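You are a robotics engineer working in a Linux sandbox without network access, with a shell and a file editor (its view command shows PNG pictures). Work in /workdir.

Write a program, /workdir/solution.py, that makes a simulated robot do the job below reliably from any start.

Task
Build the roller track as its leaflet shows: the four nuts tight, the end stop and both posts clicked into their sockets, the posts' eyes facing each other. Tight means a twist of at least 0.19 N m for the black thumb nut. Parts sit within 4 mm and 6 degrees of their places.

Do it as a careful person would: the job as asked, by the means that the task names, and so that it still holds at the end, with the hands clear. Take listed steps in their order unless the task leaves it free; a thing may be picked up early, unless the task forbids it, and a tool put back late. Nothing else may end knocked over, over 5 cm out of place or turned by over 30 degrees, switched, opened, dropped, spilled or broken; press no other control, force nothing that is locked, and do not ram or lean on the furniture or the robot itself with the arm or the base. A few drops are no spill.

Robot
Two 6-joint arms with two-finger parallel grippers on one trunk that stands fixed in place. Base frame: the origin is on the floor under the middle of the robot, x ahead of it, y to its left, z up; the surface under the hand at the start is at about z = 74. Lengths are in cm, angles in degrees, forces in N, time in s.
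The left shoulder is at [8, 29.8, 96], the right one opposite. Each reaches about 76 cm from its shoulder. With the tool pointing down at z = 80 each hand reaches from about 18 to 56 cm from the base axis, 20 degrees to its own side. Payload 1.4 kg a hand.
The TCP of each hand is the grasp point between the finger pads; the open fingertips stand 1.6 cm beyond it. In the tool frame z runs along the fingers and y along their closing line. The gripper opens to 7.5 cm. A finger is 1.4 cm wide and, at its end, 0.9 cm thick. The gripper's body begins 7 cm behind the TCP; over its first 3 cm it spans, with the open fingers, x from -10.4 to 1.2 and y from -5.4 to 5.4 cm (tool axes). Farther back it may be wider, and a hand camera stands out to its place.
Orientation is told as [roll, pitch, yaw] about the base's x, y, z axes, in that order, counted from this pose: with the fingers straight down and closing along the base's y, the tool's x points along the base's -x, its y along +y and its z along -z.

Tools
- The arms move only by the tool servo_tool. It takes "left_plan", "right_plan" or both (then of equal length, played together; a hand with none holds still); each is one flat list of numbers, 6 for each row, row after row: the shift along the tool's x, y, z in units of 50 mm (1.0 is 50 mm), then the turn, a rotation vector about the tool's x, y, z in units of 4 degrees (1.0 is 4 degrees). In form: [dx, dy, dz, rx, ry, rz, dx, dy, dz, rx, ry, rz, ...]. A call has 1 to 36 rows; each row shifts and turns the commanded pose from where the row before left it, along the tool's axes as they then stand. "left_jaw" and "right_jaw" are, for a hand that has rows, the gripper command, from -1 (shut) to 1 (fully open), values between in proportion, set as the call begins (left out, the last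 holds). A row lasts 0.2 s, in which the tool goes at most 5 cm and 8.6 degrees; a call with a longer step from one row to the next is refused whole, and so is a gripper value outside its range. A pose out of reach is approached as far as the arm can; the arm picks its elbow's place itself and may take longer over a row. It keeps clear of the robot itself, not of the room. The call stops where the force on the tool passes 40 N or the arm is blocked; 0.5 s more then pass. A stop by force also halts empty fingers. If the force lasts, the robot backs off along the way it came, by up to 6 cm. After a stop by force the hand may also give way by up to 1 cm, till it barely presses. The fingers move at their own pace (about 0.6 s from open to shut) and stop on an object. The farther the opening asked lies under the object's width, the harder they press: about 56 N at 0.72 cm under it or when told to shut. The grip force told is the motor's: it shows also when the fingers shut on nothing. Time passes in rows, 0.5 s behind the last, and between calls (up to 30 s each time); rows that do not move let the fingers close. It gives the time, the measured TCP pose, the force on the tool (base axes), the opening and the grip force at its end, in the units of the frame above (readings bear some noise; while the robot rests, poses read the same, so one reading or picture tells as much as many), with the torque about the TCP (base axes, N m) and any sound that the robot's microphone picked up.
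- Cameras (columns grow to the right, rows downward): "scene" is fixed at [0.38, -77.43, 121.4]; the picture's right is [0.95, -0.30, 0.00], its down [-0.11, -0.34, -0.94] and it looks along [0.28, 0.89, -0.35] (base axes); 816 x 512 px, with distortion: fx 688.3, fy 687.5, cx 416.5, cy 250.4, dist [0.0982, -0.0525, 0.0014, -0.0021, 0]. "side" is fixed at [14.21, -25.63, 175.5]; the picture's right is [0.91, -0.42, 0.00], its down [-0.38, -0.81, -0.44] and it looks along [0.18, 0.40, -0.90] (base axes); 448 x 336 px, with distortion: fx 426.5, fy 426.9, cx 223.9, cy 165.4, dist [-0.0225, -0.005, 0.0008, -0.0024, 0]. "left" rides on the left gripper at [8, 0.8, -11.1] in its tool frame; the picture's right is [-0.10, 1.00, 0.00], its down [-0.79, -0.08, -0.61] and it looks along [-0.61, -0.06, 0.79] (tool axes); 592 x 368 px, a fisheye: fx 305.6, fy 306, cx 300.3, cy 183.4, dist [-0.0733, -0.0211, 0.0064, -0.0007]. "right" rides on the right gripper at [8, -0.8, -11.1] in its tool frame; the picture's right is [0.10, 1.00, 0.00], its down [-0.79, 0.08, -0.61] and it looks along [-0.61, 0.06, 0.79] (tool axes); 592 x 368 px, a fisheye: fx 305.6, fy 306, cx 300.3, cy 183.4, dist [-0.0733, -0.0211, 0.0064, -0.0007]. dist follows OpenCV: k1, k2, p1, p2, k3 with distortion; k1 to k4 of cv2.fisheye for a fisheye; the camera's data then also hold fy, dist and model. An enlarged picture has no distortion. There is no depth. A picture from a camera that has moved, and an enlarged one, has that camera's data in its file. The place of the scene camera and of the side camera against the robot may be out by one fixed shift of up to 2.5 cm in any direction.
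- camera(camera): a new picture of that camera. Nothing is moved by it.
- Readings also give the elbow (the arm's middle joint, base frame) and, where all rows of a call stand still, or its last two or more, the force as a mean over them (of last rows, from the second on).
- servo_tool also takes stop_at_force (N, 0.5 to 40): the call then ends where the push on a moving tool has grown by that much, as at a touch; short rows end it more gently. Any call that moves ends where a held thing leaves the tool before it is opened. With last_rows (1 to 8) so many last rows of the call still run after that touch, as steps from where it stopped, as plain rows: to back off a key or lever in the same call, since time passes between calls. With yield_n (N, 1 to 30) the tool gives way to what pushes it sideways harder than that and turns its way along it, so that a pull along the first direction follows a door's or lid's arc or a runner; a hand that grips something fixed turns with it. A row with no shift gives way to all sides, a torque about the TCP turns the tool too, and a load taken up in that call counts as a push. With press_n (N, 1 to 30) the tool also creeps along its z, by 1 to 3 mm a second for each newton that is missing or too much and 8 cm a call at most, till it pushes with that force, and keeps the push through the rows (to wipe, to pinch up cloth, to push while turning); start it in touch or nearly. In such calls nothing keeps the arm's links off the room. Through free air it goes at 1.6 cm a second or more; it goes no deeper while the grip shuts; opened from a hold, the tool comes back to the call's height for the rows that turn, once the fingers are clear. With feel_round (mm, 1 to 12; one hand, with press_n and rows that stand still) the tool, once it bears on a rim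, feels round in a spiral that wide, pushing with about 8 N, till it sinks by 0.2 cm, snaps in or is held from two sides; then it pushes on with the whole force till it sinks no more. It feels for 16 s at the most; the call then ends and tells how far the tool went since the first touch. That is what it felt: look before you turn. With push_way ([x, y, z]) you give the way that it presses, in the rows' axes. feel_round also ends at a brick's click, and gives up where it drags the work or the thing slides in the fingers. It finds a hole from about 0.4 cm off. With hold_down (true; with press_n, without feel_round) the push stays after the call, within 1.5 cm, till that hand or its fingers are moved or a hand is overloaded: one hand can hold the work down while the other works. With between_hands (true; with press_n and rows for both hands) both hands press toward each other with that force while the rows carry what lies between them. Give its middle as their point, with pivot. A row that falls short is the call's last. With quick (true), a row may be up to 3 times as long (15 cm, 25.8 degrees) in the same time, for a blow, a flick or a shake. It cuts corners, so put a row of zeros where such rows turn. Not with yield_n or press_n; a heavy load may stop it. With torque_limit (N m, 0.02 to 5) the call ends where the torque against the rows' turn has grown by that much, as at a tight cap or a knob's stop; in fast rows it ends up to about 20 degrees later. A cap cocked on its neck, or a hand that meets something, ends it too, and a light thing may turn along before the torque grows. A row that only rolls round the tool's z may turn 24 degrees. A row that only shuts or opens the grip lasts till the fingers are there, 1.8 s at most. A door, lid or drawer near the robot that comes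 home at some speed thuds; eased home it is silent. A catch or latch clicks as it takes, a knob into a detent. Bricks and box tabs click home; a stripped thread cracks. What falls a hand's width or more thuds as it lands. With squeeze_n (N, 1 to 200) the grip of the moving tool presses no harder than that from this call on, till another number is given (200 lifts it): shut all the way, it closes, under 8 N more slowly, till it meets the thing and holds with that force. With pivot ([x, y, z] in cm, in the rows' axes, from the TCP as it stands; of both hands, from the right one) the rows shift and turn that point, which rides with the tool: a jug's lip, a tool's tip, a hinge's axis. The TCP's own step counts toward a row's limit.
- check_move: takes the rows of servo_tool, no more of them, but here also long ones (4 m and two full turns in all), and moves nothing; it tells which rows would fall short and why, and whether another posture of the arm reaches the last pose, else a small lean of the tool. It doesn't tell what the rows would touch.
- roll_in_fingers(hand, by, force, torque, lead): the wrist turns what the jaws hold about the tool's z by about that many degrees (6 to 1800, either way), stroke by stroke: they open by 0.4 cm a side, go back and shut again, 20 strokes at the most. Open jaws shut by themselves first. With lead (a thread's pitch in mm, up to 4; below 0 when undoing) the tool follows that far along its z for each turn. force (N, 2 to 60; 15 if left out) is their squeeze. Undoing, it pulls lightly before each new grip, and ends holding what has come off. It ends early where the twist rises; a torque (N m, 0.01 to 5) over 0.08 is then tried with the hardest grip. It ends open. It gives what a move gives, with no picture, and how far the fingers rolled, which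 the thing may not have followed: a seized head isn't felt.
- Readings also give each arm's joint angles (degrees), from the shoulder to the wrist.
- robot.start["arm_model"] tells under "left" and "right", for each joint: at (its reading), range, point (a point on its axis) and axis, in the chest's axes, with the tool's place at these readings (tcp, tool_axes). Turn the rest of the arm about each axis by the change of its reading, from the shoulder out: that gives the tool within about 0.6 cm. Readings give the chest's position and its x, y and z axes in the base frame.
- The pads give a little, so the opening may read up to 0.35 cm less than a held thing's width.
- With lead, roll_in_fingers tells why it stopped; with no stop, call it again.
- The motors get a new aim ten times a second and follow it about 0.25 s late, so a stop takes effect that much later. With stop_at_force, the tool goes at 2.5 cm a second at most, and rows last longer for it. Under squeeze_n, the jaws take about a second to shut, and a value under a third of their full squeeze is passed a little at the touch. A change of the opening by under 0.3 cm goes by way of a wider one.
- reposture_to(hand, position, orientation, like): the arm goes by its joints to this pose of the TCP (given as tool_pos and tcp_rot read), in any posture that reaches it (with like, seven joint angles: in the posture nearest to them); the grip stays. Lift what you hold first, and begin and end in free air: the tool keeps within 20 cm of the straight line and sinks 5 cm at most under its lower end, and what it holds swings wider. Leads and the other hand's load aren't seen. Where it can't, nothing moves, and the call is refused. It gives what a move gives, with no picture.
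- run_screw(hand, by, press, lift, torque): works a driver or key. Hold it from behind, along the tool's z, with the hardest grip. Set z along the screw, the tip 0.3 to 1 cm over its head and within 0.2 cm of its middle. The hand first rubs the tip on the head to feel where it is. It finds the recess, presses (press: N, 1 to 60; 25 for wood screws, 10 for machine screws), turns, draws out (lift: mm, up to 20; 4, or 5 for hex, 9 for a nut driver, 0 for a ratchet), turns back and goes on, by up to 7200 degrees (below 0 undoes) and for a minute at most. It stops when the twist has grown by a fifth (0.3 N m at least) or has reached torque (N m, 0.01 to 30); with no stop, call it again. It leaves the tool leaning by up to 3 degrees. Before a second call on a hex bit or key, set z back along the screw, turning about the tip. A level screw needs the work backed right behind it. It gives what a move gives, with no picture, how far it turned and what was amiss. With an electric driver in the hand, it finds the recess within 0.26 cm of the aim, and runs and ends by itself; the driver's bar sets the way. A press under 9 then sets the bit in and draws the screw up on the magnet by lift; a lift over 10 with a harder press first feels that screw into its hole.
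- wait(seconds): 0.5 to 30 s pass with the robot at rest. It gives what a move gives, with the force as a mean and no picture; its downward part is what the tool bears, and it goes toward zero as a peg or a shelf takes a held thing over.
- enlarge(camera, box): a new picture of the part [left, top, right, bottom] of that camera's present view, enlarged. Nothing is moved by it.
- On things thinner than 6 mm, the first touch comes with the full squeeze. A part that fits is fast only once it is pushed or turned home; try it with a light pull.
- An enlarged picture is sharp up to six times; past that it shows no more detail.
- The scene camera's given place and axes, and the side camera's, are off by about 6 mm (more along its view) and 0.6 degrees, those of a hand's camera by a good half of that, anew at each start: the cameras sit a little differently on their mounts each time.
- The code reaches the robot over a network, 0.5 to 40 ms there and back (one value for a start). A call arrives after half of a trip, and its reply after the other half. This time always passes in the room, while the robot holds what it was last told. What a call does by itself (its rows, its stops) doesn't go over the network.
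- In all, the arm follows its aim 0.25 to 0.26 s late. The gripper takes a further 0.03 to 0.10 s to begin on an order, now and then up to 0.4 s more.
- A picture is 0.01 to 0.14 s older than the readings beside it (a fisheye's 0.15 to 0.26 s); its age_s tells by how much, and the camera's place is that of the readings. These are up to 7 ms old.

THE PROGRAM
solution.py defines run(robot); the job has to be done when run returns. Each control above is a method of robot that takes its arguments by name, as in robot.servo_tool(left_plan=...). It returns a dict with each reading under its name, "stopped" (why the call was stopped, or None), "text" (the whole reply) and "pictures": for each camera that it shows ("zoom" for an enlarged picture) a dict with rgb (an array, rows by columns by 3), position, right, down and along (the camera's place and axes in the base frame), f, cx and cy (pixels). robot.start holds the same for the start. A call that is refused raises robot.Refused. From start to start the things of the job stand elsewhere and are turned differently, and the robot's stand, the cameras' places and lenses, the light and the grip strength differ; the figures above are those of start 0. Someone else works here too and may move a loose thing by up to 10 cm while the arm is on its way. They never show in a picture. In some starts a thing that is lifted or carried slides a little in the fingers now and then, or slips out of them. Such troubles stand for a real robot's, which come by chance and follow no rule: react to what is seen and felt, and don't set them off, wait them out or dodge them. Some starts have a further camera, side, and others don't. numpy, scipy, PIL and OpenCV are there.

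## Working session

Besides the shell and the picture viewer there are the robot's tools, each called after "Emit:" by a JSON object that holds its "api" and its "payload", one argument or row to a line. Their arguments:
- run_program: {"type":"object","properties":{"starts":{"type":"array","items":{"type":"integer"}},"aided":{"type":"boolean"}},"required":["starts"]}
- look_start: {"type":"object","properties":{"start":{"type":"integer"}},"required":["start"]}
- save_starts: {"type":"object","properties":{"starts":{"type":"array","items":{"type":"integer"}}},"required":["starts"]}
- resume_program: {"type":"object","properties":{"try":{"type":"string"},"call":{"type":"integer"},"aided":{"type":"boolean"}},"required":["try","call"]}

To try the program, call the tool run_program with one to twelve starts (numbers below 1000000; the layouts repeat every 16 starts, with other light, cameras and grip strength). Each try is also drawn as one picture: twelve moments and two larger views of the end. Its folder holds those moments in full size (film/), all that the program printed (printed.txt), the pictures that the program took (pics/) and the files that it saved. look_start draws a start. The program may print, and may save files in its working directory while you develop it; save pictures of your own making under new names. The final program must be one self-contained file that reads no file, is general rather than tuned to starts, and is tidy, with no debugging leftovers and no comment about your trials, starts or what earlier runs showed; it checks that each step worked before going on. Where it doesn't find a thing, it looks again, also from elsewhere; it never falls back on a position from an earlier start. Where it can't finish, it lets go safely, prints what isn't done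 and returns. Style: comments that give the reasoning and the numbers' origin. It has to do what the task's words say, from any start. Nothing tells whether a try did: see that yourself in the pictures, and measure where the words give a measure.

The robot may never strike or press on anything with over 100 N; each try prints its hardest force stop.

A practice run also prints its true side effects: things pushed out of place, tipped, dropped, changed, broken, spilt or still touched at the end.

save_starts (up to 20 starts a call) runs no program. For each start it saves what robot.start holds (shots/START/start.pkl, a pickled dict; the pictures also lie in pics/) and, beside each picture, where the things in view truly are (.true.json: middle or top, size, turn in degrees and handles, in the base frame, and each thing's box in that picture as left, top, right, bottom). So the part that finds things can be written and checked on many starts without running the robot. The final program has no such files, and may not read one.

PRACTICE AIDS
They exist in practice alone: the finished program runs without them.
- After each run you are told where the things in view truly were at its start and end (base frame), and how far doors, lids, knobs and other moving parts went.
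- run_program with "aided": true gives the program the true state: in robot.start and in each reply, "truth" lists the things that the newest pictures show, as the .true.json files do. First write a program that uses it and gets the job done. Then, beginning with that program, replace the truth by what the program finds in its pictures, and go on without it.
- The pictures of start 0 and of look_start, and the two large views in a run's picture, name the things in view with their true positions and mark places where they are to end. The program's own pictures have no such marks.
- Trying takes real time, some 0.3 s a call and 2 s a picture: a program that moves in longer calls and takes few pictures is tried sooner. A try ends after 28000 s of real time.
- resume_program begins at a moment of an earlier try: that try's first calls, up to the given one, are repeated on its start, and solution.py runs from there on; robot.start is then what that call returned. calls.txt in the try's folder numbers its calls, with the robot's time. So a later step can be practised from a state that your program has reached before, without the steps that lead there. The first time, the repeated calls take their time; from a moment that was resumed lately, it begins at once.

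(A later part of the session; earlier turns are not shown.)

```bash
cd /workdir; ls; wc -l src/*; cat build.sh; cat src/10_geometry.py src/20_models.py
```

```text
__pycache__
build.sh
dev
mont.py
pics
runs
shots
solution.py
src
start0
tmp
   170 src/10_geometry.py
   149 src/20_models.py
   248 src/30_vision.py
   166 src/35_search.py
   264 src/40_arm.py
   253 src/50_survey.py
   342 src/60_plan.py
   277 src/70_hands.py
    75 src/80_job.py
  1944 total
#!/bin/bash
# build.sh [extra dev file...] : development build; build.sh final : the tidy program
cd /workdir
if [ "$1" = final ]; then cat src/*.py > solution.py; else
 (echo "import os; os.environ['OMP_NUM_THREADS']=os.environ['OPENBLAS_NUM_THREADS']='1'"; cat src/*.py dev/hooks.py "$@") > solution.py; fi
python3 -m py_compile solution.py
"""Builds the roller track: side plates, rollers, rails, nuts, end stop and posts, in the leaflet's order.

The arms read some degrees off, and the fits are a millimetre wide. So the hand cameras do the measuring: wire models
of the parts are fitted to the edges in their pictures. That first calibrates each arm, then finds each part just
before it is gripped, and last shows the held part and its seat in one picture, whatever the arm's error is.

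Lengths are in cm, angles in degrees, poses are 4 x 4 matrices in the base frame unless they are named otherwise.
"""
import functools
import itertools

import cv2
import numpy as np
from scipy.optimize import least_squares
from scipy.spatial import ConvexHull
from scipy.spatial.transform import Rotation

TABLE = 74.0  # the surface's height, from the task


class Trouble(Exception):
    """A step did not work out; the text says what was seen or felt."""


class Astray(Trouble):
    """A part is not where it was thought to be."""


# ---------------------------------------------------------------------------------------------------------- geometry

def shift(x=0.0, y=0.0, z=0.0):
    M = np.eye(4)
    M[:3, 3] = x, y, z
    return M


def turn(axis, degrees):
    M = np.eye(4)
    i, j = (axis + 1) % 3, (axis + 2) % 3
    M[i, i] = M[j, j] = np.cos(np.radians(degrees))
    M[j, i] = np.sin(np.radians(degrees))
    M[i, j] = -M[j, i]
    return M


def Rx(degrees):
    return turn(0, degrees)


def Ry(degrees):
    return turn(1, degrees)


def Rz(degrees):
    return turn(2, degrees)


def step(x):
    """The pose that shifts by x[:3] and turns by the rotation vector x[3:]."""
    M = shift(*x[:3])
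    M[:3, :3] = cv2.Rodrigues(np.radians(np.asarray(x[3:], float)))[0]
    return M


def twist(M):
    """The inverse of step."""
    return np.r_[M[:3, 3], Rotation.from_matrix(M[:3, :3]).as_rotvec(degrees=True)]


def inv(M):
    N = np.eye(4)
    N[:3, :3], N[:3, 3] = M[:3, :3].T, -M[:3, 3] @ M[:3, :3]
    return N


def apply(M, P):
    return np.asarray(P, float) @ M[:3, :3].T + M[:3, 3]


def norm(v):
    return np.linalg.norm(v, axis=-1)


def unit(v):
    return v / (norm(v)[..., None] + 1e-12)


def heading(M):
    return np.degrees(np.arctan2(M[1, 0], M[0, 0]))


def tilt(M):
    return np.degrees(np.arccos(min(abs(M[2, 2]), 1.0)))


def level(M):
    """The upright frame at the place of M."""
    return shift(*M[:3, 3]) @ Rz(heading(M))


def first(items):
    return items[0]


def ramp(x, zero, one):
    return np.clip((x - zero) / (one - zero), 0, 1)


def box(x, y, z):
    return np.array(list(itertools.product(x, y, z)), float)


def drum(levels, sides=24):
    """Corners of a round body about z from (radius, height) pairs; its mean radius is the one given."""
    a = np.arange(sides) * 2 * np.pi / sides
    ring = np.c_[np.cos(a), np.sin(a)] * 2 / (1 + np.cos(np.pi / sides))
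    return np.vstack([np.c_[r * ring, np.full(sides, z)] for r, z in levels])


class Solid:
    """A union of convex pieces, with the edges that a picture can show of it.

    Each edge is (start, end, normal of one face, normal of the other). holes are rims in an upper face. With
    grounded, edges on z = 0 are left out, because the contact shadow smears them.
    """

    def __init__(self, pieces, holes=(), grounded=False):
        planes, edges = [], []
        for V in pieces:
            hull = ConvexHull(V)
            faces = hull.equations
            planes.append(faces[np.unique(np.round(faces, 4), axis=0, return_index=True)[1]])
            edges += [[*V[np.delete(corners, k)], faces[i, :3], faces[j, :3]]
                      for i, corners in enumerate(hull.simplices) for k, j in enumerate(hull.neighbors[i])
                      if j > i and faces[i, :3] @ faces[j, :3] < 0.9999]
        self.planes, self.first = np.vstack(planes), np.cumsum([0] + [len(p) for p in planes[:-1]])
        self.corners = np.vstack(pieces)
        self.bounds = box(*zip(self.corners.min(0), self.corners.max(0)))
        self.middle = self.bounds.mean(0)
        self.radius = norm(self.corners - self.middle).max()
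        points = np.vstack([np.linspace(a, b, 2 + int(norm(b - a) / 0.5)) for a, b, _, _ in edges])
        self.points = points[np.unique(np.round(points / 0.3), axis=0, return_index=True)[1]]
        kept = []
        for a, b, m, n in edges:
            if grounded and max(a[2], b[2]) < 1e-3:
                continue
            # Where another piece covers either face, the edge is only a seam.
            P = a + np.linspace(0.0125, 0.9875, 40)[:, None] * (b - a)
            bare = np.minimum(self.gap(P + 0.01 * (m - unit(n - m * (m @ n)))),
                              self.gap(P + 0.01 * (n - unit(m - n * (m @ n))))) >= 0
            kept += [[a + (b - a) * i / 40, a + (b - a) * j / 40, m, n]
                     for i, j in np.flatnonzero(np.diff(np.r_[0, bare, 0])).reshape(-1, 2)]
        sharp = [m @ n < 0.85 for _, _, m, n in kept]  # blunter edges are facets of a round face
        kept += [[a, b, (0, 0, 1), (0, 0, 1)] for rim in holes for a, b in zip(rim, np.roll(rim, 1, 0))]
        self.edges = np.array(kept, float)
        self.sharp = np.array(sharp + [True] * (len(kept) - len(sharp)))

    def gap(self, P):
        """How far the points are outside; a little too small off the corners, negative inside."""
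        return np.maximum.reduceat(P @ self.planes[:, :3].T + self.planes[:, 3], self.first, axis=1).min(1)

    def hides(self, P, eye, margin=0.0):
        """Which of the lines from the points to the eye pass through the solid."""
        a = (P @ self.planes[:, :3].T + self.planes[:, 3] - margin).astype(np.float32)
        b = (self.planes[:, :3] @ eye + self.planes[:, 3] - margin).astype(np.float32)
        t = a / (a - b + 1e-9)
        enter, leave = np.where(a > 0, np.where(b > 0, 2, t), 0), np.where((a <= 0) & (b > 0), t, 1)
        return (np.maximum.reduceat(enter, self.first, axis=1) < np.minimum.reduceat(leave, self.first, axis=1)).any(1)


# ------------------------------------------------------------------------------------------------------------ models
# All sizes were measured by fitting these shapes to close pictures of the kit. The bed's frame has x along the track
# toward the red socket, y toward the white socket and z up from the table.

PITCH, GAUGE, STUD_X, SOCKET_Y = 3.6, 3.6, 10.8, 6.2
BED_TOP, SOCKET_TOP, PILLAR_TOP, RAIL_TOP, STUD_TOP = 1.0, 1.78, 5.6, 6.8, 7.8
SIGNS = (1, -1)


def pair(x):
    return -x, x


def bed_solid():
    floor = BED_TOP - 0.05  # the board's rounded edge shows this much lower than its top
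    pieces = [box(pair(12.5), pair(8), (0, floor))]
    pillar = [np.vstack([box((10.03, 11.6), pair(0.89), (floor, 5.42)), box((10.17, 11.6), pair(0.89), [PILLAR_TOP])]),
              drum([(0.29, PILLAR_TOP), (0.29, STUD_TOP - 0.08), (0.21, STUD_TOP)], 16) + (STUD_X, 0, 0)]
    pillar += [np.vstack([box((9.2, 10.03), (s * 0.34, s * 0.89), (floor, 5.42)),
                          box((9.2, 10.17), (s * 0.51, s * 0.89), [PILLAR_TOP])]) for s in SIGNS]
    pieces += [P * (sx, 1, 1) + (0, sy * GAUGE, 0) for sx in SIGNS for sy in SIGNS for P in pillar]
    wall = np.vstack([box([r], pair(r), [z]) for r, z in
                      ((1.5, floor), (1.5, SOCKET_TOP), (1.23, SOCKET_TOP), (1.13, 1.63), (1.13, floor))])
    pieces += [apply(shift(*at) @ Rz(a), wall) for at in ((0, SOCKET_Y), (0, -SOCKET_Y), (STUD_X, 0))
               for a in (0, 90, 180, 270)]
    return Solid(pieces, grounded=True)


def teeth(length, notch):
    """The x ranges between five notches of that half width."""
    cuts = [-length] + [i * PITCH + s * notch for i in range(-2, 3) for s in (-1, 1)] + [length]
    return list(zip(cuts[::2], cuts[1::2]))


def plate_pieces():
    return [box(pair(9.9), pair(0.3), (0, 3.14))] + [
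        np.vstack([box(a, pair(0.3), (3.14, 4.44)), box(b, pair(0.3), [4.6])])
        for a, b in zip(teeth(9.9, 0.34), teeth(9.9, 0.49))]


def rack_pieces():
    return [box(pair(9.5), pair(4.2), (0, 0.75))] + [
        box((7 * sx, 9 * sx), (2.6 * sy + 0.45 * s, 2.6 * sy + 1.2 * s), (0.75, 2.18))
        for sx, sy, s in itertools.product(SIGNS, repeat=3)]


def tray_pieces():
    return [box(pair(9.4), pair(4.4), (0, 0.45))] + [
        box(x, (3.3 * s, 3.9 * s), (0.45, 2.5)) for x in teeth(9.0, 0.35) for s in SIGNS]


def roller_pieces():
    return [apply(Rx(90), P) for P in [drum([(0.88, -3.1), (1, -2.98), (1, 2.98), (0.88, 3.1)])] +
            [drum([(0.29, 3.1 * s), (0.29, 4.14 * s), (0.24, 4.19 * s)], 16) for s in SIGNS]]


def post_solid():
    """The eye looks along y."""
    return Solid([box(pair(1.1), pair(1.1), (0, 1.17)), box(pair(0.575), pair(0.575), (1.17, 6.25)),
                  box(pair(0.97), pair(0.76), (6.25, 8.36)),
                  apply(shift(z=7.32) @ Rx(-90), drum([(0.67, 0.76), (0.67, 1.16)]))])


def on_leaflet(up, along, out=(0,)):
    """Points on the leaning leaflet. Its frame lies under the last panel, the one with the track from above."""
    return apply(shift(-2.4, 0, 0.6) @ Ry(-60), box(up, along, out))


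def leaflet_solid():
    rims = [on_leaflet(up, along)[[0, 1, 3, 2]] for up, along in
            (((0.8, 27), (-6.4, 33.8)), ((0.8, 27), (7.0, 20.4)), ((9.5, 18.3), (-6.4, 33.8)), ((1.2, 8.1), pair(5.3)))]
    return Solid([on_leaflet((0, 31), (-7.3, 34.7), (-0.3, 0))], rims)


IN_RACK = [shift(0, 2.6 * s, 0.8) for s in SIGNS]
IN_TRAY = [shift(PITCH * i, 0, 2.0) for i in range(-2, 3)]
SOLIDS = {
    "bed": bed_solid(), "plate": Solid(plate_pieces()), "roller": Solid(roller_pieces()),
    "rack": Solid(rack_pieces(), grounded=True), "tray": Solid(tray_pieces(), grounded=True),
    "teeth": Solid(tray_pieces()[1:]),
    "full rack": Solid(rack_pieces() + [apply(M, P) for M in IN_RACK for P in plate_pieces()], grounded=True),
    "full tray": Solid(tray_pieces() + [apply(M, roller_pieces()[0]) for M in IN_TRAY], grounded=True),
    "rail": Solid([box(pair(11.82), pair(0.8), (0, 1.16))],
                  [drum([(0.34, 1.16)], 16) + (s * STUD_X, 0, 0) for s in SIGNS]),
    "nut": Solid([drum([(1.2, 0.4), (1.2, 1.4)]), drum([(0.6, 0), (0.6, 0.4)], 8)], [drum([(0.4, 1.4)], 16)], True),
    "stop": Solid([box(pair(1.1), pair(1.1), (0, 1.17)), box(pair(0.48), pair(2.2), (1.35, 6.85))]),
    "reflector": post_solid(), "sender": post_solid(), "leaflet": leaflet_solid(),
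    "stand": Solid([box((4, 16.4), pair(42), (78, 87.5))]),  # the front of the slab that bears the arms, in the base frame
    "panel": Solid([box((-17, 10), (0, 30), (0, 14))]),  # the neighbouring kit's patch panel, level with the leaflet
}


def resting(kind, down):
    """The pose in which a part lies on the table with that side down, its middle over the origin."""
    faces, middle = ConvexHull(SOLIDS[kind].corners).equations, SOLIDS[kind].middle
    face = faces[np.argmax(faces[:, :3] @ down / -(faces[:, :3] @ middle + faces[:, 3]))]
    axis = np.cross(face[:3], (0, 0, -1))
    M = step(np.r_[0, 0, -face[3], unit(axis) * np.degrees(np.arccos(-face[2]))])
    return shift(*-apply(M, middle)[:2]) @ M


RESTS = {kind: [np.eye(4)] for kind in ("plate", "rail", "nut")} | {"roller": [shift(z=1)]}
RESTS |= {kind: [np.eye(4), resting(kind, (1, 0, 0))] for kind in ("stop", "reflector", "sender")}

# The gripper in the tool frame. A finger is a wedge that flares away from the camera; its inner face is at y = 0.
TIP = 1.6
FINGER_OUTLINE = np.array([  # as the hand camera sees it: outer edge, tip, and the far edge of the inner face
    [0.53, 2.4, -5.18], [0.51, 0.77, -1.26], [0.5, 0.36, 1.08], [0.53, 0.25, 1.47], [0.48, 0.04, 1.43],
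    [-0.46, -0.01, 1.47], [-1.77, 0.0, 0.16], [-2.98, 0.08, -1.19], [-4.75, 0.2, -3.17]])


def finger_solids(levels):
    """Both fingers from cross sections (z, x near the camera, far x, thickness)."""
    cuts = [box((near, far), (0, thick), [z]) for z, near, far, thick in levels]
    return [Solid([np.vstack(two) * (1, s, 1) for two in zip(cuts, cuts[1:])]) for s in SIGNS]


SEEN_FINGERS = finger_solids([(1.47, 0.53, -0.5, 0.28), (-1.26, 0.53, -3.1, 0.78), (-7, 0.6, -8.5, 3.2)])
SOLID_FINGERS = finger_solids([(TIP, 0.7, -0.7, 0.9), (-1.2, 0.7, -3.1, 0.9), (-4, 0.8, -5.6, 2), (-7, 1.2, -10.4, 2.6)])
PALM = Solid([box((-10.4, 1.6), pair(6), (-10, -7)), box((-10, 0), pair(4), (-20, -10))])
CAMERA = Solid([apply(shift(8, 0, -11.1) @ Ry(-37.6), box(pair(2), pair(2.8), (-3.5, 0.2)))])


def gripper(tool, width, fingers):
    return [(f, tool @ shift(y=s * width / 2)) for f, s in zip(fingers, SIGNS)] + [(PALM, tool)]


class Thing:
    """A thing on the table, or in a holder (bed, rack, tray or arm) with which it moves; local is its pose in that."""

    def __init__(self, kind, local, holder=None, solid=None):
        self.kind, self.local, self.holder, self.solid = kind, local, holder, solid or SOLIDS[kind]

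    def put(self, pose, holder):
        self.local, self.holder = inv(holder.pose) @ pose if holder else pose, holder

    @property
    def pose(self):
        return self.holder.pose @ self.local if self.holder else self.local

    @property
    def middle(self):
        return apply(self.pose, self.solid.middle)

    @property
    def bounds(self):
        return apply(self.pose, self.solid.bounds)
```

```bash
cd /workdir; cat src/30_vision.py src/35_search.py
```

```text
# ------------------------------------------------------------------------------------------------------------- vision

HUES = {  # middle and half width of the hue, least saturation
    "red": (0, 17, 0.4), "blue": (218, 20, 0.4), "green": (143, 25, 0.35), "yellow": (50, 12, 0.5), "wood": (34, 13, 0.25)}
PAINT = {"roller": "green", "rail": "yellow", "stop": "red", "sender": "blue"}


class View:
    """An enlarged hand-camera picture. Its pose follows the arm's calibration, also a later one."""

    def __init__(self, arm, picture):
        self.arm, self.rgb = arm, picture["rgb"]
        self.width = max(arm.width, arm.span if arm.held else 0)  # the fingers give round a load
        self.read = joints(shift(*-arm.told_base) @ picture_pose(picture) @ inv(arm.told_mount)) + arm.lash
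        self.f, self.centre = picture["f"], np.array([picture["cx"], picture["cy"]]) - 0.5
        self.size = np.array(self.rgb.shape[1::-1])
        lab = cv2.GaussianBlur(cv2.cvtColor(self.rgb.astype(np.float32) / 255, cv2.COLOR_RGB2Lab), (0, 0), 0.6)
        self.lab = (100 * lab).astype(np.int16)  # whole hundredths take half the memory
        self.maps, self.fix = {}, np.eye(4)
        self.beside = []  # the other hand's solids, with their poses

    @property
    def tool(self):
        return self.fix @ self.arm.forward(self.read + self.arm.offsets)

    @property
    def pose(self):
        return self.tool @ self.arm.mount

    def project(self, Q):
        return Q[..., :2] / np.maximum(Q[..., 2:], 1e-3) * self.f + self.centre

    def profiles(self, px, normal, reach):
        """Lab colours across the picture's edges, a pixel apart and averaged a little along them."""
        across = np.arange(-reach, reach + 1)[:, None] * normal[:, None]
        return sum(sample(self.lab, (px + k * normal[:, ::-1] * (1, -1))[:, None] + across) / 300 for k in (-1.7, 0, 1.7))

    def colour(self, name):
        """How well each pixel has the colour, from 0 to 255; "open" marks those that the gripper does not hide."""
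        if "open" not in self.maps:
            self.sort_colours()
        if name == "busy" and name not in self.maps:
            reach = int(self.f / 25) | 1  # the width of a post's stem, seen from afar
            self.maps[name] = cv2.dilate(self.edges()[0], np.ones((reach, reach), np.uint8))
        return 255 - self.maps[name[4:]] if name.startswith("not ") else self.maps[name]

    def sort_colours(self):
        free = np.full(self.rgb.shape[:2], 255, np.uint8)
        for solid, M in gripper(np.eye(4), self.width, SEEN_FINGERS):
            Q = apply(inv(self.arm.mount) @ M, solid.points)
            cv2.fillConvexPoly(free, cv2.convexHull(self.project(Q[Q[:, 2] > 1.5]).astype(np.int32)), 0)
        rgb = cv2.GaussianBlur(self.rgb, (0, 0), 0.8).astype(np.float32) + 4
        self.white = self.arm.white
        if self.white is None:
            # The table is grey, so in a wide view the commonest tint near grey is that of the light and the camera.
            some = rgb[::6, ::6][free[::6, ::6] > 0]
            tints, tint = np.log(some / some.mean(1, keepdims=True)), np.zeros(3)
            for width in (0.3, 0.2, 0.12, 0.08):
                grey = np.exp(-0.5 * (norm(tints - tint) / width) ** 2) * some.mean(1)
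                tint = grey @ tints / (grey.sum() + 1e-6)
            self.white = np.exp(tint) * np.percentile(some.mean(1)[grey >= np.median(grey)], 80)
        hue, saturation, value = cv2.split(cv2.cvtColor((rgb / self.white).astype(np.float32), cv2.COLOR_RGB2HSV))
        maps = {key: ramp(abs((hue - middle + 180) % 360 - 180), half + 4, half - 4) * ramp(saturation, least - 0.1, least + 0.1)
                for key, (middle, half, least) in HUES.items()}
        maps["dark"] = ramp(value, 0.8, 0.55) * ramp(saturation, 0.45, 0.3)
        maps["lighter"] = 1 - 0.6 * maps["dark"]  # asks little, as shadows and the bench's edge are dark too
        maps["black"] = ramp(value, 0.5, 0.3) * ramp(saturation, 0.6, 0.4)
        maps["pale"] = ramp(value, 0.3, 0.5) * ramp(saturation, 0.3, 0.18)
        self.maps.update({key: (255 * m).astype(np.uint8) for key, m in maps.items()}, open=free)

    def edges(self):
        """How clear an edge each pixel has, and across which direction, in steps of 1/256 of a half turn."""
        if "edges" not in self.maps:
            lab = cv2.GaussianBlur(self.lab.astype(np.float32) / 100, (0, 0), 0.7)
            dx, dy = (cv2.Sobel(lab, cv2.CV_32F, i, 1 - i) / 8 for i in (1, 0))
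            xx, yy, xy = (dx * dx).sum(2), (dy * dy).sum(2), (dx * dy).sum(2)
            self.maps["edges"] = ((255 * (xx + yy) / (xx + yy + 1)).astype(np.uint8),
                                  (np.arctan2(2 * xy, xx - yy) * 128 / np.pi % 256).astype(np.uint8))
        return self.maps["edges"]


def sample(image, px):
    return cv2.remap(image, px.astype(np.float32), None, cv2.INTER_LINEAR, borderMode=cv2.BORDER_REPLICATE)


def outline(view, thing, others, spacing):
    """Points on the edges that the view shows of a thing: their places, directions and, on its silhouette, ways out."""
    camera, M = view.pose, thing.pose
    N = inv(camera) @ M
    eye, E = inv(N)[:3, 3], thing.solid.edges
    front = np.einsum("ek,efk->fe", eye - E[:, 0], E[:, 2:]) > 0
    rim = front[0] ^ front[1]
    drawn = rim | thing.solid.sharp & front[0]
    E, rim = E[drawn], rim[drawn]
    ends = apply(N, E[:, :2])
    ends[..., 2] = np.maximum(ends[..., 2], 2)
    length = np.minimum(norm(view.project(ends[:, 0]) - view.project(ends[:, 1])), 3000)
    count = np.diff(np.r_[0, np.round(np.cumsum(length) / spacing)]).astype(int)
    e = np.repeat(np.arange(len(E)), count)
    t = (np.arange(len(e)) - np.repeat(np.cumsum(count) - count, count) + 0.5) / count[e]
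    P = E[e, 0] + t[:, None] * (E[e, 1] - E[e, 0])
    Q = apply(N, P)
    px = view.project(Q)
    ok = (Q[:, 2] > 2) & (px > 3).all(1) & (px < view.size - 4).all(1)
    P, e = P[ok], e[ok]
    blockers = [(thing.solid, M, 0)] + [(s, W, 0.03) for s, W in gripper(view.tool, view.width, SEEN_FINGERS) + view.beside]
    for other, W, margin in blockers + [(t.solid, t.pose, 0.04) for t in others if t is not thing]:
        A, source = apply(inv(W) @ M, P + 0.02 * (E[e, 2] + E[e, 3])), apply(inv(W), camera[:3, 3])
        near = np.flatnonzero(norm(np.cross(unit(A - source), other.middle - source)) < other.radius + 0.2)
        if len(near):
            gone = near[other.hides(A[near], source, margin)]
            P, e = np.delete(P, gone, 0), np.delete(e, gone)
    R = M[:3, :3].T
    return apply(M, P), unit(E[e, 1] - E[e, 0]) @ R, (E[e, 2] + E[e, 3]) * rim[e, None] @ R


class Match:
    """The four strongest picture edges beside each point of some things' outlines, up to reach cm away."""

    def __init__(self, view, things, reach, others):
        self.view, self.from_base = view, inv(view.pose)
        outlines = [outline(view, thing, [*things, *others], 5 if reach < 0.3 else 9) for thing in things]
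        self.P, along, out = map(np.vstack, zip(*outlines))
        if not len(self.P):
            return
        Q = apply(self.from_base, self.P)
        self.px = view.project(Q)
        self.normal = unit(view.project(apply(self.from_base, self.P + 0.01 * along)) - self.px)[:, ::-1] * (1, -1)
        self.scale = view.f / np.median(Q[:, 2])
        self.reach = np.clip(reach * self.scale, 2.5, 40)
        r = int(np.ceil(self.reach))
        colours = view.profiles(self.px, self.normal, r + 2)
        slope = norm(colours[:, 2:] - colours[:, :-2]) / 2
        a, b, c = slope[:, :-2], slope[:, 1:-1], slope[:, 2:]
        peaks = np.where((b > a) & (b >= c), b, 0)
        best = np.argsort(-peaks, axis=1)[:, :4]
        fraction = np.clip((a - c) / np.minimum(2 * (a - 2 * b + c), -1e-6), -0.5, 0.5)
        self.offset = best - r + np.take_along_axis(fraction, best, 1)
        peaks = np.take_along_axis(peaks, best, 1)
        # One Lab unit a pixel is about what stands out from the grain.
        self.strength = peaks ** 2 / (peaks ** 2 + 1) * np.sqrt(peaks / (peaks[:, :1] + 1e-6))
        # An edge of a painted part counts little unless it has that colour on its inner side, or on both sides.
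        side = np.sum((view.project(apply(self.from_base, self.P + 0.01 * out)) - self.px) * self.normal, 1)
        inner = (0.5 + np.sign(side.round(6)) / 2)[:, None]
        kinds = np.repeat([thing.kind for thing in things], [len(P) for P, _, _ in outlines])
        for kind in set(kinds) & set(PAINT):
            before, after = (sample(view.colour(PAINT[kind]), self.px[:, None] + (self.offset + k)[..., None] *
                                    self.normal[:, None]) / 255 for k in (-3, 3))
            self.strength[kinds == kind] *= (0.3 + 0.7 * (inner * before + (1 - inner) * after))[kinds == kind]

    def weigh(self, move, sigma):
        Q = apply(self.from_base @ move, self.P)
        miss = self.offset - np.sum((self.view.project(Q) - self.px) * self.normal, 1)[:, None]
        return Q, miss, self.strength * np.exp(-0.5 * (miss / sigma) ** 2)

    def hits(self, move):
        """How well each point lies on an edge. Edges are rounded by some 0.03 cm, which close up is over a pixel."""
        return self.weigh(move, max(1, 0.035 * self.scale))[2].max(1)

    def equations(self, move, frame, sigma):
        """Normal equations for a further step in the given frame."""
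        Q, miss, w = self.weigh(move, sigma)
        total = w.sum(1)
        miss = (w * miss).sum(1) / (total + 1e-9)
        w = total / (total + 0.15) / (2 * max(sigma, 1)) ** 2  # halved, as neighbouring points err together
        N = self.from_base @ frame
        g = np.c_[self.normal, -np.sum(self.normal * Q[:, :2], 1) / Q[:, 2]] * self.view.f / Q[:, 2:] @ N[:3, :3]
        J = np.c_[g, np.radians(np.cross(apply(inv(N), Q), g))]
        return J.T @ (J * w[:, None]), J.T @ (w * miss)


class Fit:
    """Moves some things, as one, onto the edges in the views; pose is where the first of them comes to lie.

    doubt holds the standard errors of their places in cm and degrees, along and about the axes of frame (the first
    thing's upright frame if none is given), and x a first step. score is the share of the outline that ends on edges.
    """

    def __init__(self, things, views, doubt, reaches=(0.5, 0.2, 0.08), others=(), frame=None, x=np.zeros(6)):
        frame = level(things[0].pose) if frame is None else frame
        prior, others = np.diag(1 / np.square(doubt)), [thing for thing in others if thing not in things]
        for reach in reaches:
            begun = frame @ step(x)
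            moved = [Thing(thing.kind, begun @ inv(frame) @ thing.pose) for thing in things]
            matches = [m for m in (Match(view, moved, reach, others) for view in views) if len(m.P)]
            for share in np.geomspace(0.5, 0.2, 6):
                F, H, g = frame @ step(x), prior.copy(), -prior @ x
                for m in matches:
                    h, b = m.equations(F @ inv(begun), F, max(share * m.reach, 0.8))
                    H, g = H + h, g + b
                x = twist(step(x) @ step(1.3 * np.linalg.solve(H, g)))  # reweighting converges slowly, so overshoot
        self.move, self.x, self.information = frame @ step(x) @ inv(frame), x, H - prior
        self.pose = self.move @ things[0].pose
        hits = [m.hits(frame @ step(x) @ inv(begun)) for m in matches]
        self.each = np.array([(h.mean(), len(h)) for h in hits]).ravel()
        self.count = sum(map(len, hits))
        self.score = sum(h.sum() for h in hits) / (self.count + 5)


def best_fit(things, views, doubt, starts, others, frame=None, reach=0.5):
    """Tries a fit from several first steps, since parallel edges and shadows offer false ones."""
    rough = [Fit(things, views, doubt, (reach, 0.6 * reach), others, frame, np.asarray(x, float)) for x in starts]
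    rough.sort(key=lambda fit: -fit.score)
    fits = [Fit(things, views, doubt, (0.2, 0.08), others, frame, fit.x) for fit in rough[:2]]
    return max(fits, key=lambda fit: fit.score)


def finger_outline(view, mount):
    """Pixels on both fingers' silhouettes, with their outward normals."""
    counts = (16, 12, 6, 3, 0, 6, 10, 10)
    P, D = np.array([(a + (i + 0.5) / n * (b - a), unit(b - a))
                     for a, b, n in zip(FINGER_OUTLINE, FINGER_OUTLINE[1:], counts) for i in range(n)]).swapaxes(0, 1)
    P = np.vstack([(P + (0, view.width / 2, 0)) * (1, s, 1) for s in SIGNS])
    D = np.vstack([D * (s, 1, s) for s in SIGNS])
    px = view.project(apply(inv(mount), P))
    return px, unit(view.project(apply(inv(mount), P + 0.01 * D)) - px)[:, ::-1] * (-1, 1)


def find_mount(arm, views):
    """The camera's pose in the tool frame, from pictures of the dark fingers at two openings."""
    shifts = box(range(-90, 91, 3), range(-90, 91, 3), [0])[:, :2]
    score = 0
    for view in views:
        slope = np.stack(np.gradient(cv2.GaussianBlur(view.lab[..., 0] / 100, (0, 0), 3))[::-1], -1)
        px, normal = finger_outline(view, arm.told_mount)
        at = np.clip(np.round(px + shifts[:, None]), 0, view.size - 1).astype(int)
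        score += np.clip(np.sum(slope[at[..., 1], at[..., 0]] * normal, -1), 0, 3).mean(1)
    x = np.r_[-shifts[score.argmax()] / views[0].f * 13, 0, 0, 0, 0]  # the fingers are some 13 cm from the camera
    doubt = np.repeat([0.4, 0.25], 3)  # how differently the cameras sit on their mounts
    for reach in (20, 10, 5, 3):
        seen = []
        for view in views:
            px, normal = finger_outline(view, arm.told_mount @ step(x))
            light = view.profiles(px, normal, reach + 2)[..., 0]
            slope = (light[:, 2:] - light[:, :-2]) / 2
            k = slope[:, 1:-1].argmax(1)
            a, b, c = (slope[np.arange(len(k)), k + i] for i in range(3))
            offset = k - reach + np.clip((a - c) / np.minimum(2 * (a - 2 * b + c), -1e-6), -0.5, 0.5)
            ok = (b > 2) & (px > 5).all(1) & (px < view.size - 6).all(1)
            seen.append((view, ok, normal, px + offset[:, None] * normal))
        result = least_squares(lambda x: np.concatenate(
            [np.sum((finger_outline(view, arm.told_mount @ step(x))[0] - px) * normal, 1)[ok]
             for view, ok, normal, px in seen] + [x / doubt]), x, loss="soft_l1", max_nfev=12)
        x = result.x
    # The outline has 252 points in the two pictures; a true fit has most of them within a pixel.
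    return arm.told_mount @ step(x) if np.sum(abs(result.fun) < 1) > 130 else None


# ------------------------------------------------------------------------------------------------------------- search

def column(*heights):
    return box([0], [0], heights)


# For each kind: the turn after which it looks the same, the grid step of a search, and points that have a colour seen
# from any side ("not" for those beside it that must not have it). The first group lies about the upright axis.
LOOKS = {
    "bed": (360, 1.0, [("dark", box((-2, 2), (-2, 2), [1])), ("dark", box((-7, -3.5, 3.5, 7), (-6, 0, 6), [1])),
                       ("red", box((9.5, 12.1), pair(1.3), [1.7])), ("blue", box(pair(1.3), (-7.5, -4.9), [1.7]))]),
    "full tray": (180, 0.7, [("green", column(2)), ("green", box(np.arange(-2, 3) * PITCH, (-2.3, 0, 2.3), [2])),
                             ("wood", box((-8.5, -5.4, -1.8, 1.8, 5.4, 8.5), pair(3.6), [2.2]))]),
    "full rack": (180, 0.7, [("wood", column(0.75)), ("wood", box((-8.5, -4, 0, 4, 8.5), (-3.5, 0, 3.5), [0.75])),
                             ("not wood", np.vstack([box(pair(12), (-3, 0, 3), [0]), box((-6, 0, 6), pair(7), [0])]))]),
    "tray": (180, 0.7, [("wood", column(0.45)), ("wood", box((-8.5, -5.4, -1.8, 1.8, 5.4, 8.5), pair(3.6), [2.2]))]),
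    "leaflet": (80, 0.7, [("green", on_leaflet([4.7], (-0.5, 0, 0.5))), ("yellow", on_leaflet((3.1, 6.3), (-3, 0, 3))),
                          ("not dark", on_leaflet((1.6, 10.5, 20), (8, 19, 22, 33)))]),
    "plate": (180, 0.5, [("busy", column(4)), ("pale", box((-9, -5.4, -1.8, 1.8, 5.4, 9), [0], (2, 4.4)))]),
    "rail": (180, 0.5, [("yellow", column(0.6)), ("yellow", box((-11.4, -8, -4, 4, 8, 11.4), pair(0.4), [0.6])),
                        ("not yellow", box((-14.5, -12.9, 12.9, 14.5), [0], [0.5])),
                        ("not yellow", box((-8, 0, 8), pair(1.9), [0.6]))]),
    "roller": (180, 0.5, [("green", column(0)), ("green", box(pair(0.5), (-2.5, 0, 2.5), [0])),
                          ("not green", box([0], pair(4), [0]))]),
    "nut": (0, 0.4, [("dark", drum([(0.6, 0.9)], 6)), ("lighter", drum([(2.1, 0.8)], 10))]),
    "stop": (180, 0.5, [("red", column(0.6, 2, 4, 6.3)), ("red", box([0], pair(1.7), (2, 4, 6.3)))]),
    "sender": (90, 0.5, [("blue", column(0.6, 2, 3.5, 5, 6.6, 7.8))]),
    "reflector": (90, 0.4, [("busy", column(0.6, 3, 5, 7.5)), ("pale", column(0.6, 2, 3.5, 5, 6.6, 7.8))]),
}
LOOKS["rack"] = LOOKS["full rack"]


def least_score(kind):
    """Half the score of a true fit. A roller's is low, as its round ends show few edges."""
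    return 0.25 if kind == "roller" else 0.38


def lookup(view, Q):
    """Rows and columns of points in the camera's frame, and which of them the picture shows."""
    px = view.project(Q) + 0.5
    x, y = np.moveaxis(np.clip(px, 0, view.size - 1).astype(np.int32), -1, 0)
    return (y, x), (Q[..., 2] > 2) & (px > 0).all(-1) & (px < view.size).all(-1) & (view.colour("open")[y, x] > 0)


def placed(N, P):
    """The points P under each of the poses N."""
    return np.einsum("kij,nj->kni", N[:, :3, :3], P, optimize=True) + N[:, None, :3, 3]


def colour_score(groups, poses, views, spread=0.0, unseen=0.2):
    """For each pose, how well the marks have their colours, forgiving spread cm; a hidden group scores unseen."""
    score = 1.0
    for name, P in groups:
        total, count = 0.0, 0.0
        for view in views:
            Q = placed(inv(view.pose) @ poses, P)
            at, seen = lookup(view, Q)
            if seen.any():
                size = 2 * int(spread * view.f / np.median(Q[seen, 2])) + 1
                image = cv2.dilate(view.colour(name), np.ones((size, size), np.uint8))
                total, count = total + (image[at] / 255 * seen).mean(1), count + seen.mean(1)
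        score = score * (total + 0.1 * unseen) / (count + 0.1)
    return score * np.ones(len(poses))


def edge_score(solid, poses, views, spread):
    """For each pose, how much better the pictures' edges agree with the solid's than with edges across them."""
    lengths = norm(solid.edges[:, 1] - solid.edges[:, 0]) * solid.sharp
    at = np.linspace(0, lengths.sum(), 122)[1:-1]
    e = np.searchsorted(np.cumsum(lengths), at)
    a, b, m, n = solid.edges[e].swapaxes(0, 1)
    P = b + unit(a - b) * (np.cumsum(lengths)[e] - at)[:, None]
    total, count = 0.0, 20.0
    for view in views:
        N = inv(view.pose) @ poses
        Q = placed(N, P)
        (y, x), seen = lookup(view, Q)
        if seen.any():
            rays = -np.einsum("kij,ki->kj", N[:, :3, :3], N[:, :3, 3])[:, None] - P
            seen &= np.maximum(np.sum(rays * m, -1), np.sum(rays * n, -1)) > 0
            along = view.project(placed(N, P + 0.05 * unit(b - a))) - view.project(Q)
            k = np.round(np.arctan2(along[..., 0], -along[..., 1]) * 8 / np.pi).astype(int) % 8
            size = 2 * int(spread * view.f / np.median(Q[..., 2]).clip(8) + 0.5) + 1
            clear, across = view.edges()
            maps = np.array([cv2.dilate(clear * (across - np.uint8((32 * i - 25) % 256) < 51), np.ones((size, size), np.uint8))
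                             for i in range(8)])
            total = total + ((maps[k, y, x] / 255 - maps[(k + 4) % 8, y, x] / 510) * seen).sum(1)
            count = count + seen.sum(1)
    return total / count * np.ones(len(poses))


def candidates(kind, views, allowed, count, rest=np.eye(4), spread=0.0):
    """The likeliest poses of a thing that rests on the table where the function allowed says so, best first."""
    period, grid, groups = LOOKS[kind]
    solid, period = SOLIDS[kind], period if tilt(rest) < 1 else 360
    cells = box(np.arange(18, 85, grid), np.arange(-50, 60, grid), [TABLE])  # what the arms reach, and the leaflet
    cells = cells[allowed(cells)]
    poses = np.tile(rest, (len(cells), 1, 1))
    poses[:, :3, 3] += cells
    name, P = groups[0]
    out = norm(apply(rest, P)[:, :2])
    score = colour_score([(name, P[out < out.min() + 0.6])], poses, views, spread)
    cells = cells[np.argsort(-score)[:min(np.sum(score > 0.3), 6000)]]
    if not len(cells):
        return []
    span = norm(apply(rest, solid.corners)[:, :2]).max()
    turns = np.linspace(0, period, int(np.radians(period) * span / grid / 1.2) + 1, endpoint=False)
    best, scores = np.zeros((0, 4, 4)), np.zeros(0)
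    for angle in turns:
        poses = np.tile(Rz(angle) @ rest, (len(cells), 1, 1))
        poses[:, :3, 3] += cells
        best, scores = np.r_[best, poses], np.r_[scores, colour_score(groups, poses, views, spread)]
        keep = np.argsort(-scores)[:400 if kind in PAINT or span > 5 else 6000]  # small grey things are told by edges
        best, scores = best[keep], scores[keep]
    scores *= np.concatenate([edge_score(solid, best[i:i + 1000], views, 0.55 * grid + spread)
                              for i in range(0, len(best), 1000)]).clip(0.01)
    found = []
    while len(found) < count and scores.max() > 0:
        found.append(best[scores.argmax()])
        scores[norm(best[:, :3, 3] - found[-1][:3, 3]) < min(span, 2.0) + 0.2] = 0
    return found


def lengthwise(rail, views):
    """How far a rail's colour lies along its length from where it is thought to be, which its long edges cannot tell."""
    steps = np.arange(-12, 12.1, 0.5)
    scores = colour_score(LOOKS["rail"][2][1:3], np.array([rail.pose @ shift(x) for x in steps]), views, unseen=0.8)
    best = np.argmax(scores - abs(steps) / 100)
    LOG("lengthwise", steps[best], scores[best], scores[24]) if steps[best] else 0
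    return steps[best] if scores[best] > max(0.6, 1.3 * scores[steps == 0][0]) else 0


def shown(view, solid, M):
    """The share of a solid that lies in the picture and clear of the gripper."""
    return lookup(view, apply(inv(view.pose) @ M, solid.points))[1].mean()


def vouch(kind, views, guess, others):
    """Fits a candidate in each view that shows it, as the views disagree by millimetres. Gives a score and a pose."""
    solid, fits, hits = SOLIDS[kind], [], []
    for view in views:
        if shown(view, solid, guess) > 0.4:
            fits.append(Fit([Thing(kind, guess)], [view], (0.4, 0.4, 0.05, 0.2, 0.2, 15), (0.6, 0.3, 0.12), others))
            colour = colour_score(LOOKS[kind][2], fits[-1].pose[None], [view], unseen=1)[0]
            hits.append(fits[-1].score * fits[-1].count * min((2 if kind in PAINT else 1.25) * colour, 1))
    return (sum(hits) / (sum(f.count for f in fits) + 10), fits[np.argmax(hits)].pose) if fits else (0.0, guess)


def eye_forward(post, views, others):
    """The post's pose with its eye along y: of its four quarter turns, that with most of the eye's colour in place."""
    marks = apply(shift(0, 1.18, 7.32) @ Rx(90), drum([(0.2, 0), (0.45, 0)], 8))
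    marks = np.vstack([marks, apply(shift(0, 0.98, 7.32) @ Rx(90), drum([(0.7, 0)], 16))])
    colour, poses, votes = "red" if post.kind == "reflector" else "black", [post.pose @ Rz(90 * k) for k in range(4)], []
    for M in poses:
        votes.append(0.0)
        for view in views:
            if shown(view, post.solid, M) > 0.4:
                W = Fit([Thing(post.kind, M)], [view], (0.3, 0.3, 0.05, 0.2, 0.2, 4), (0.4, 0.15), others).pose
                Q = apply(inv(view.pose) @ W, marks)
                at, seen = lookup(view, Q)
                seen &= ~post.solid.hides(marks, apply(inv(W), view.pose[:3, 3]))
                votes[-1] += np.sum((view.colour(colour)[at] / 255 - 0.3) * seen * view.f / Q[:, 2])
    LOG("eye", post.kind, np.array(votes).round())
    return poses[np.argmax(votes)]
```

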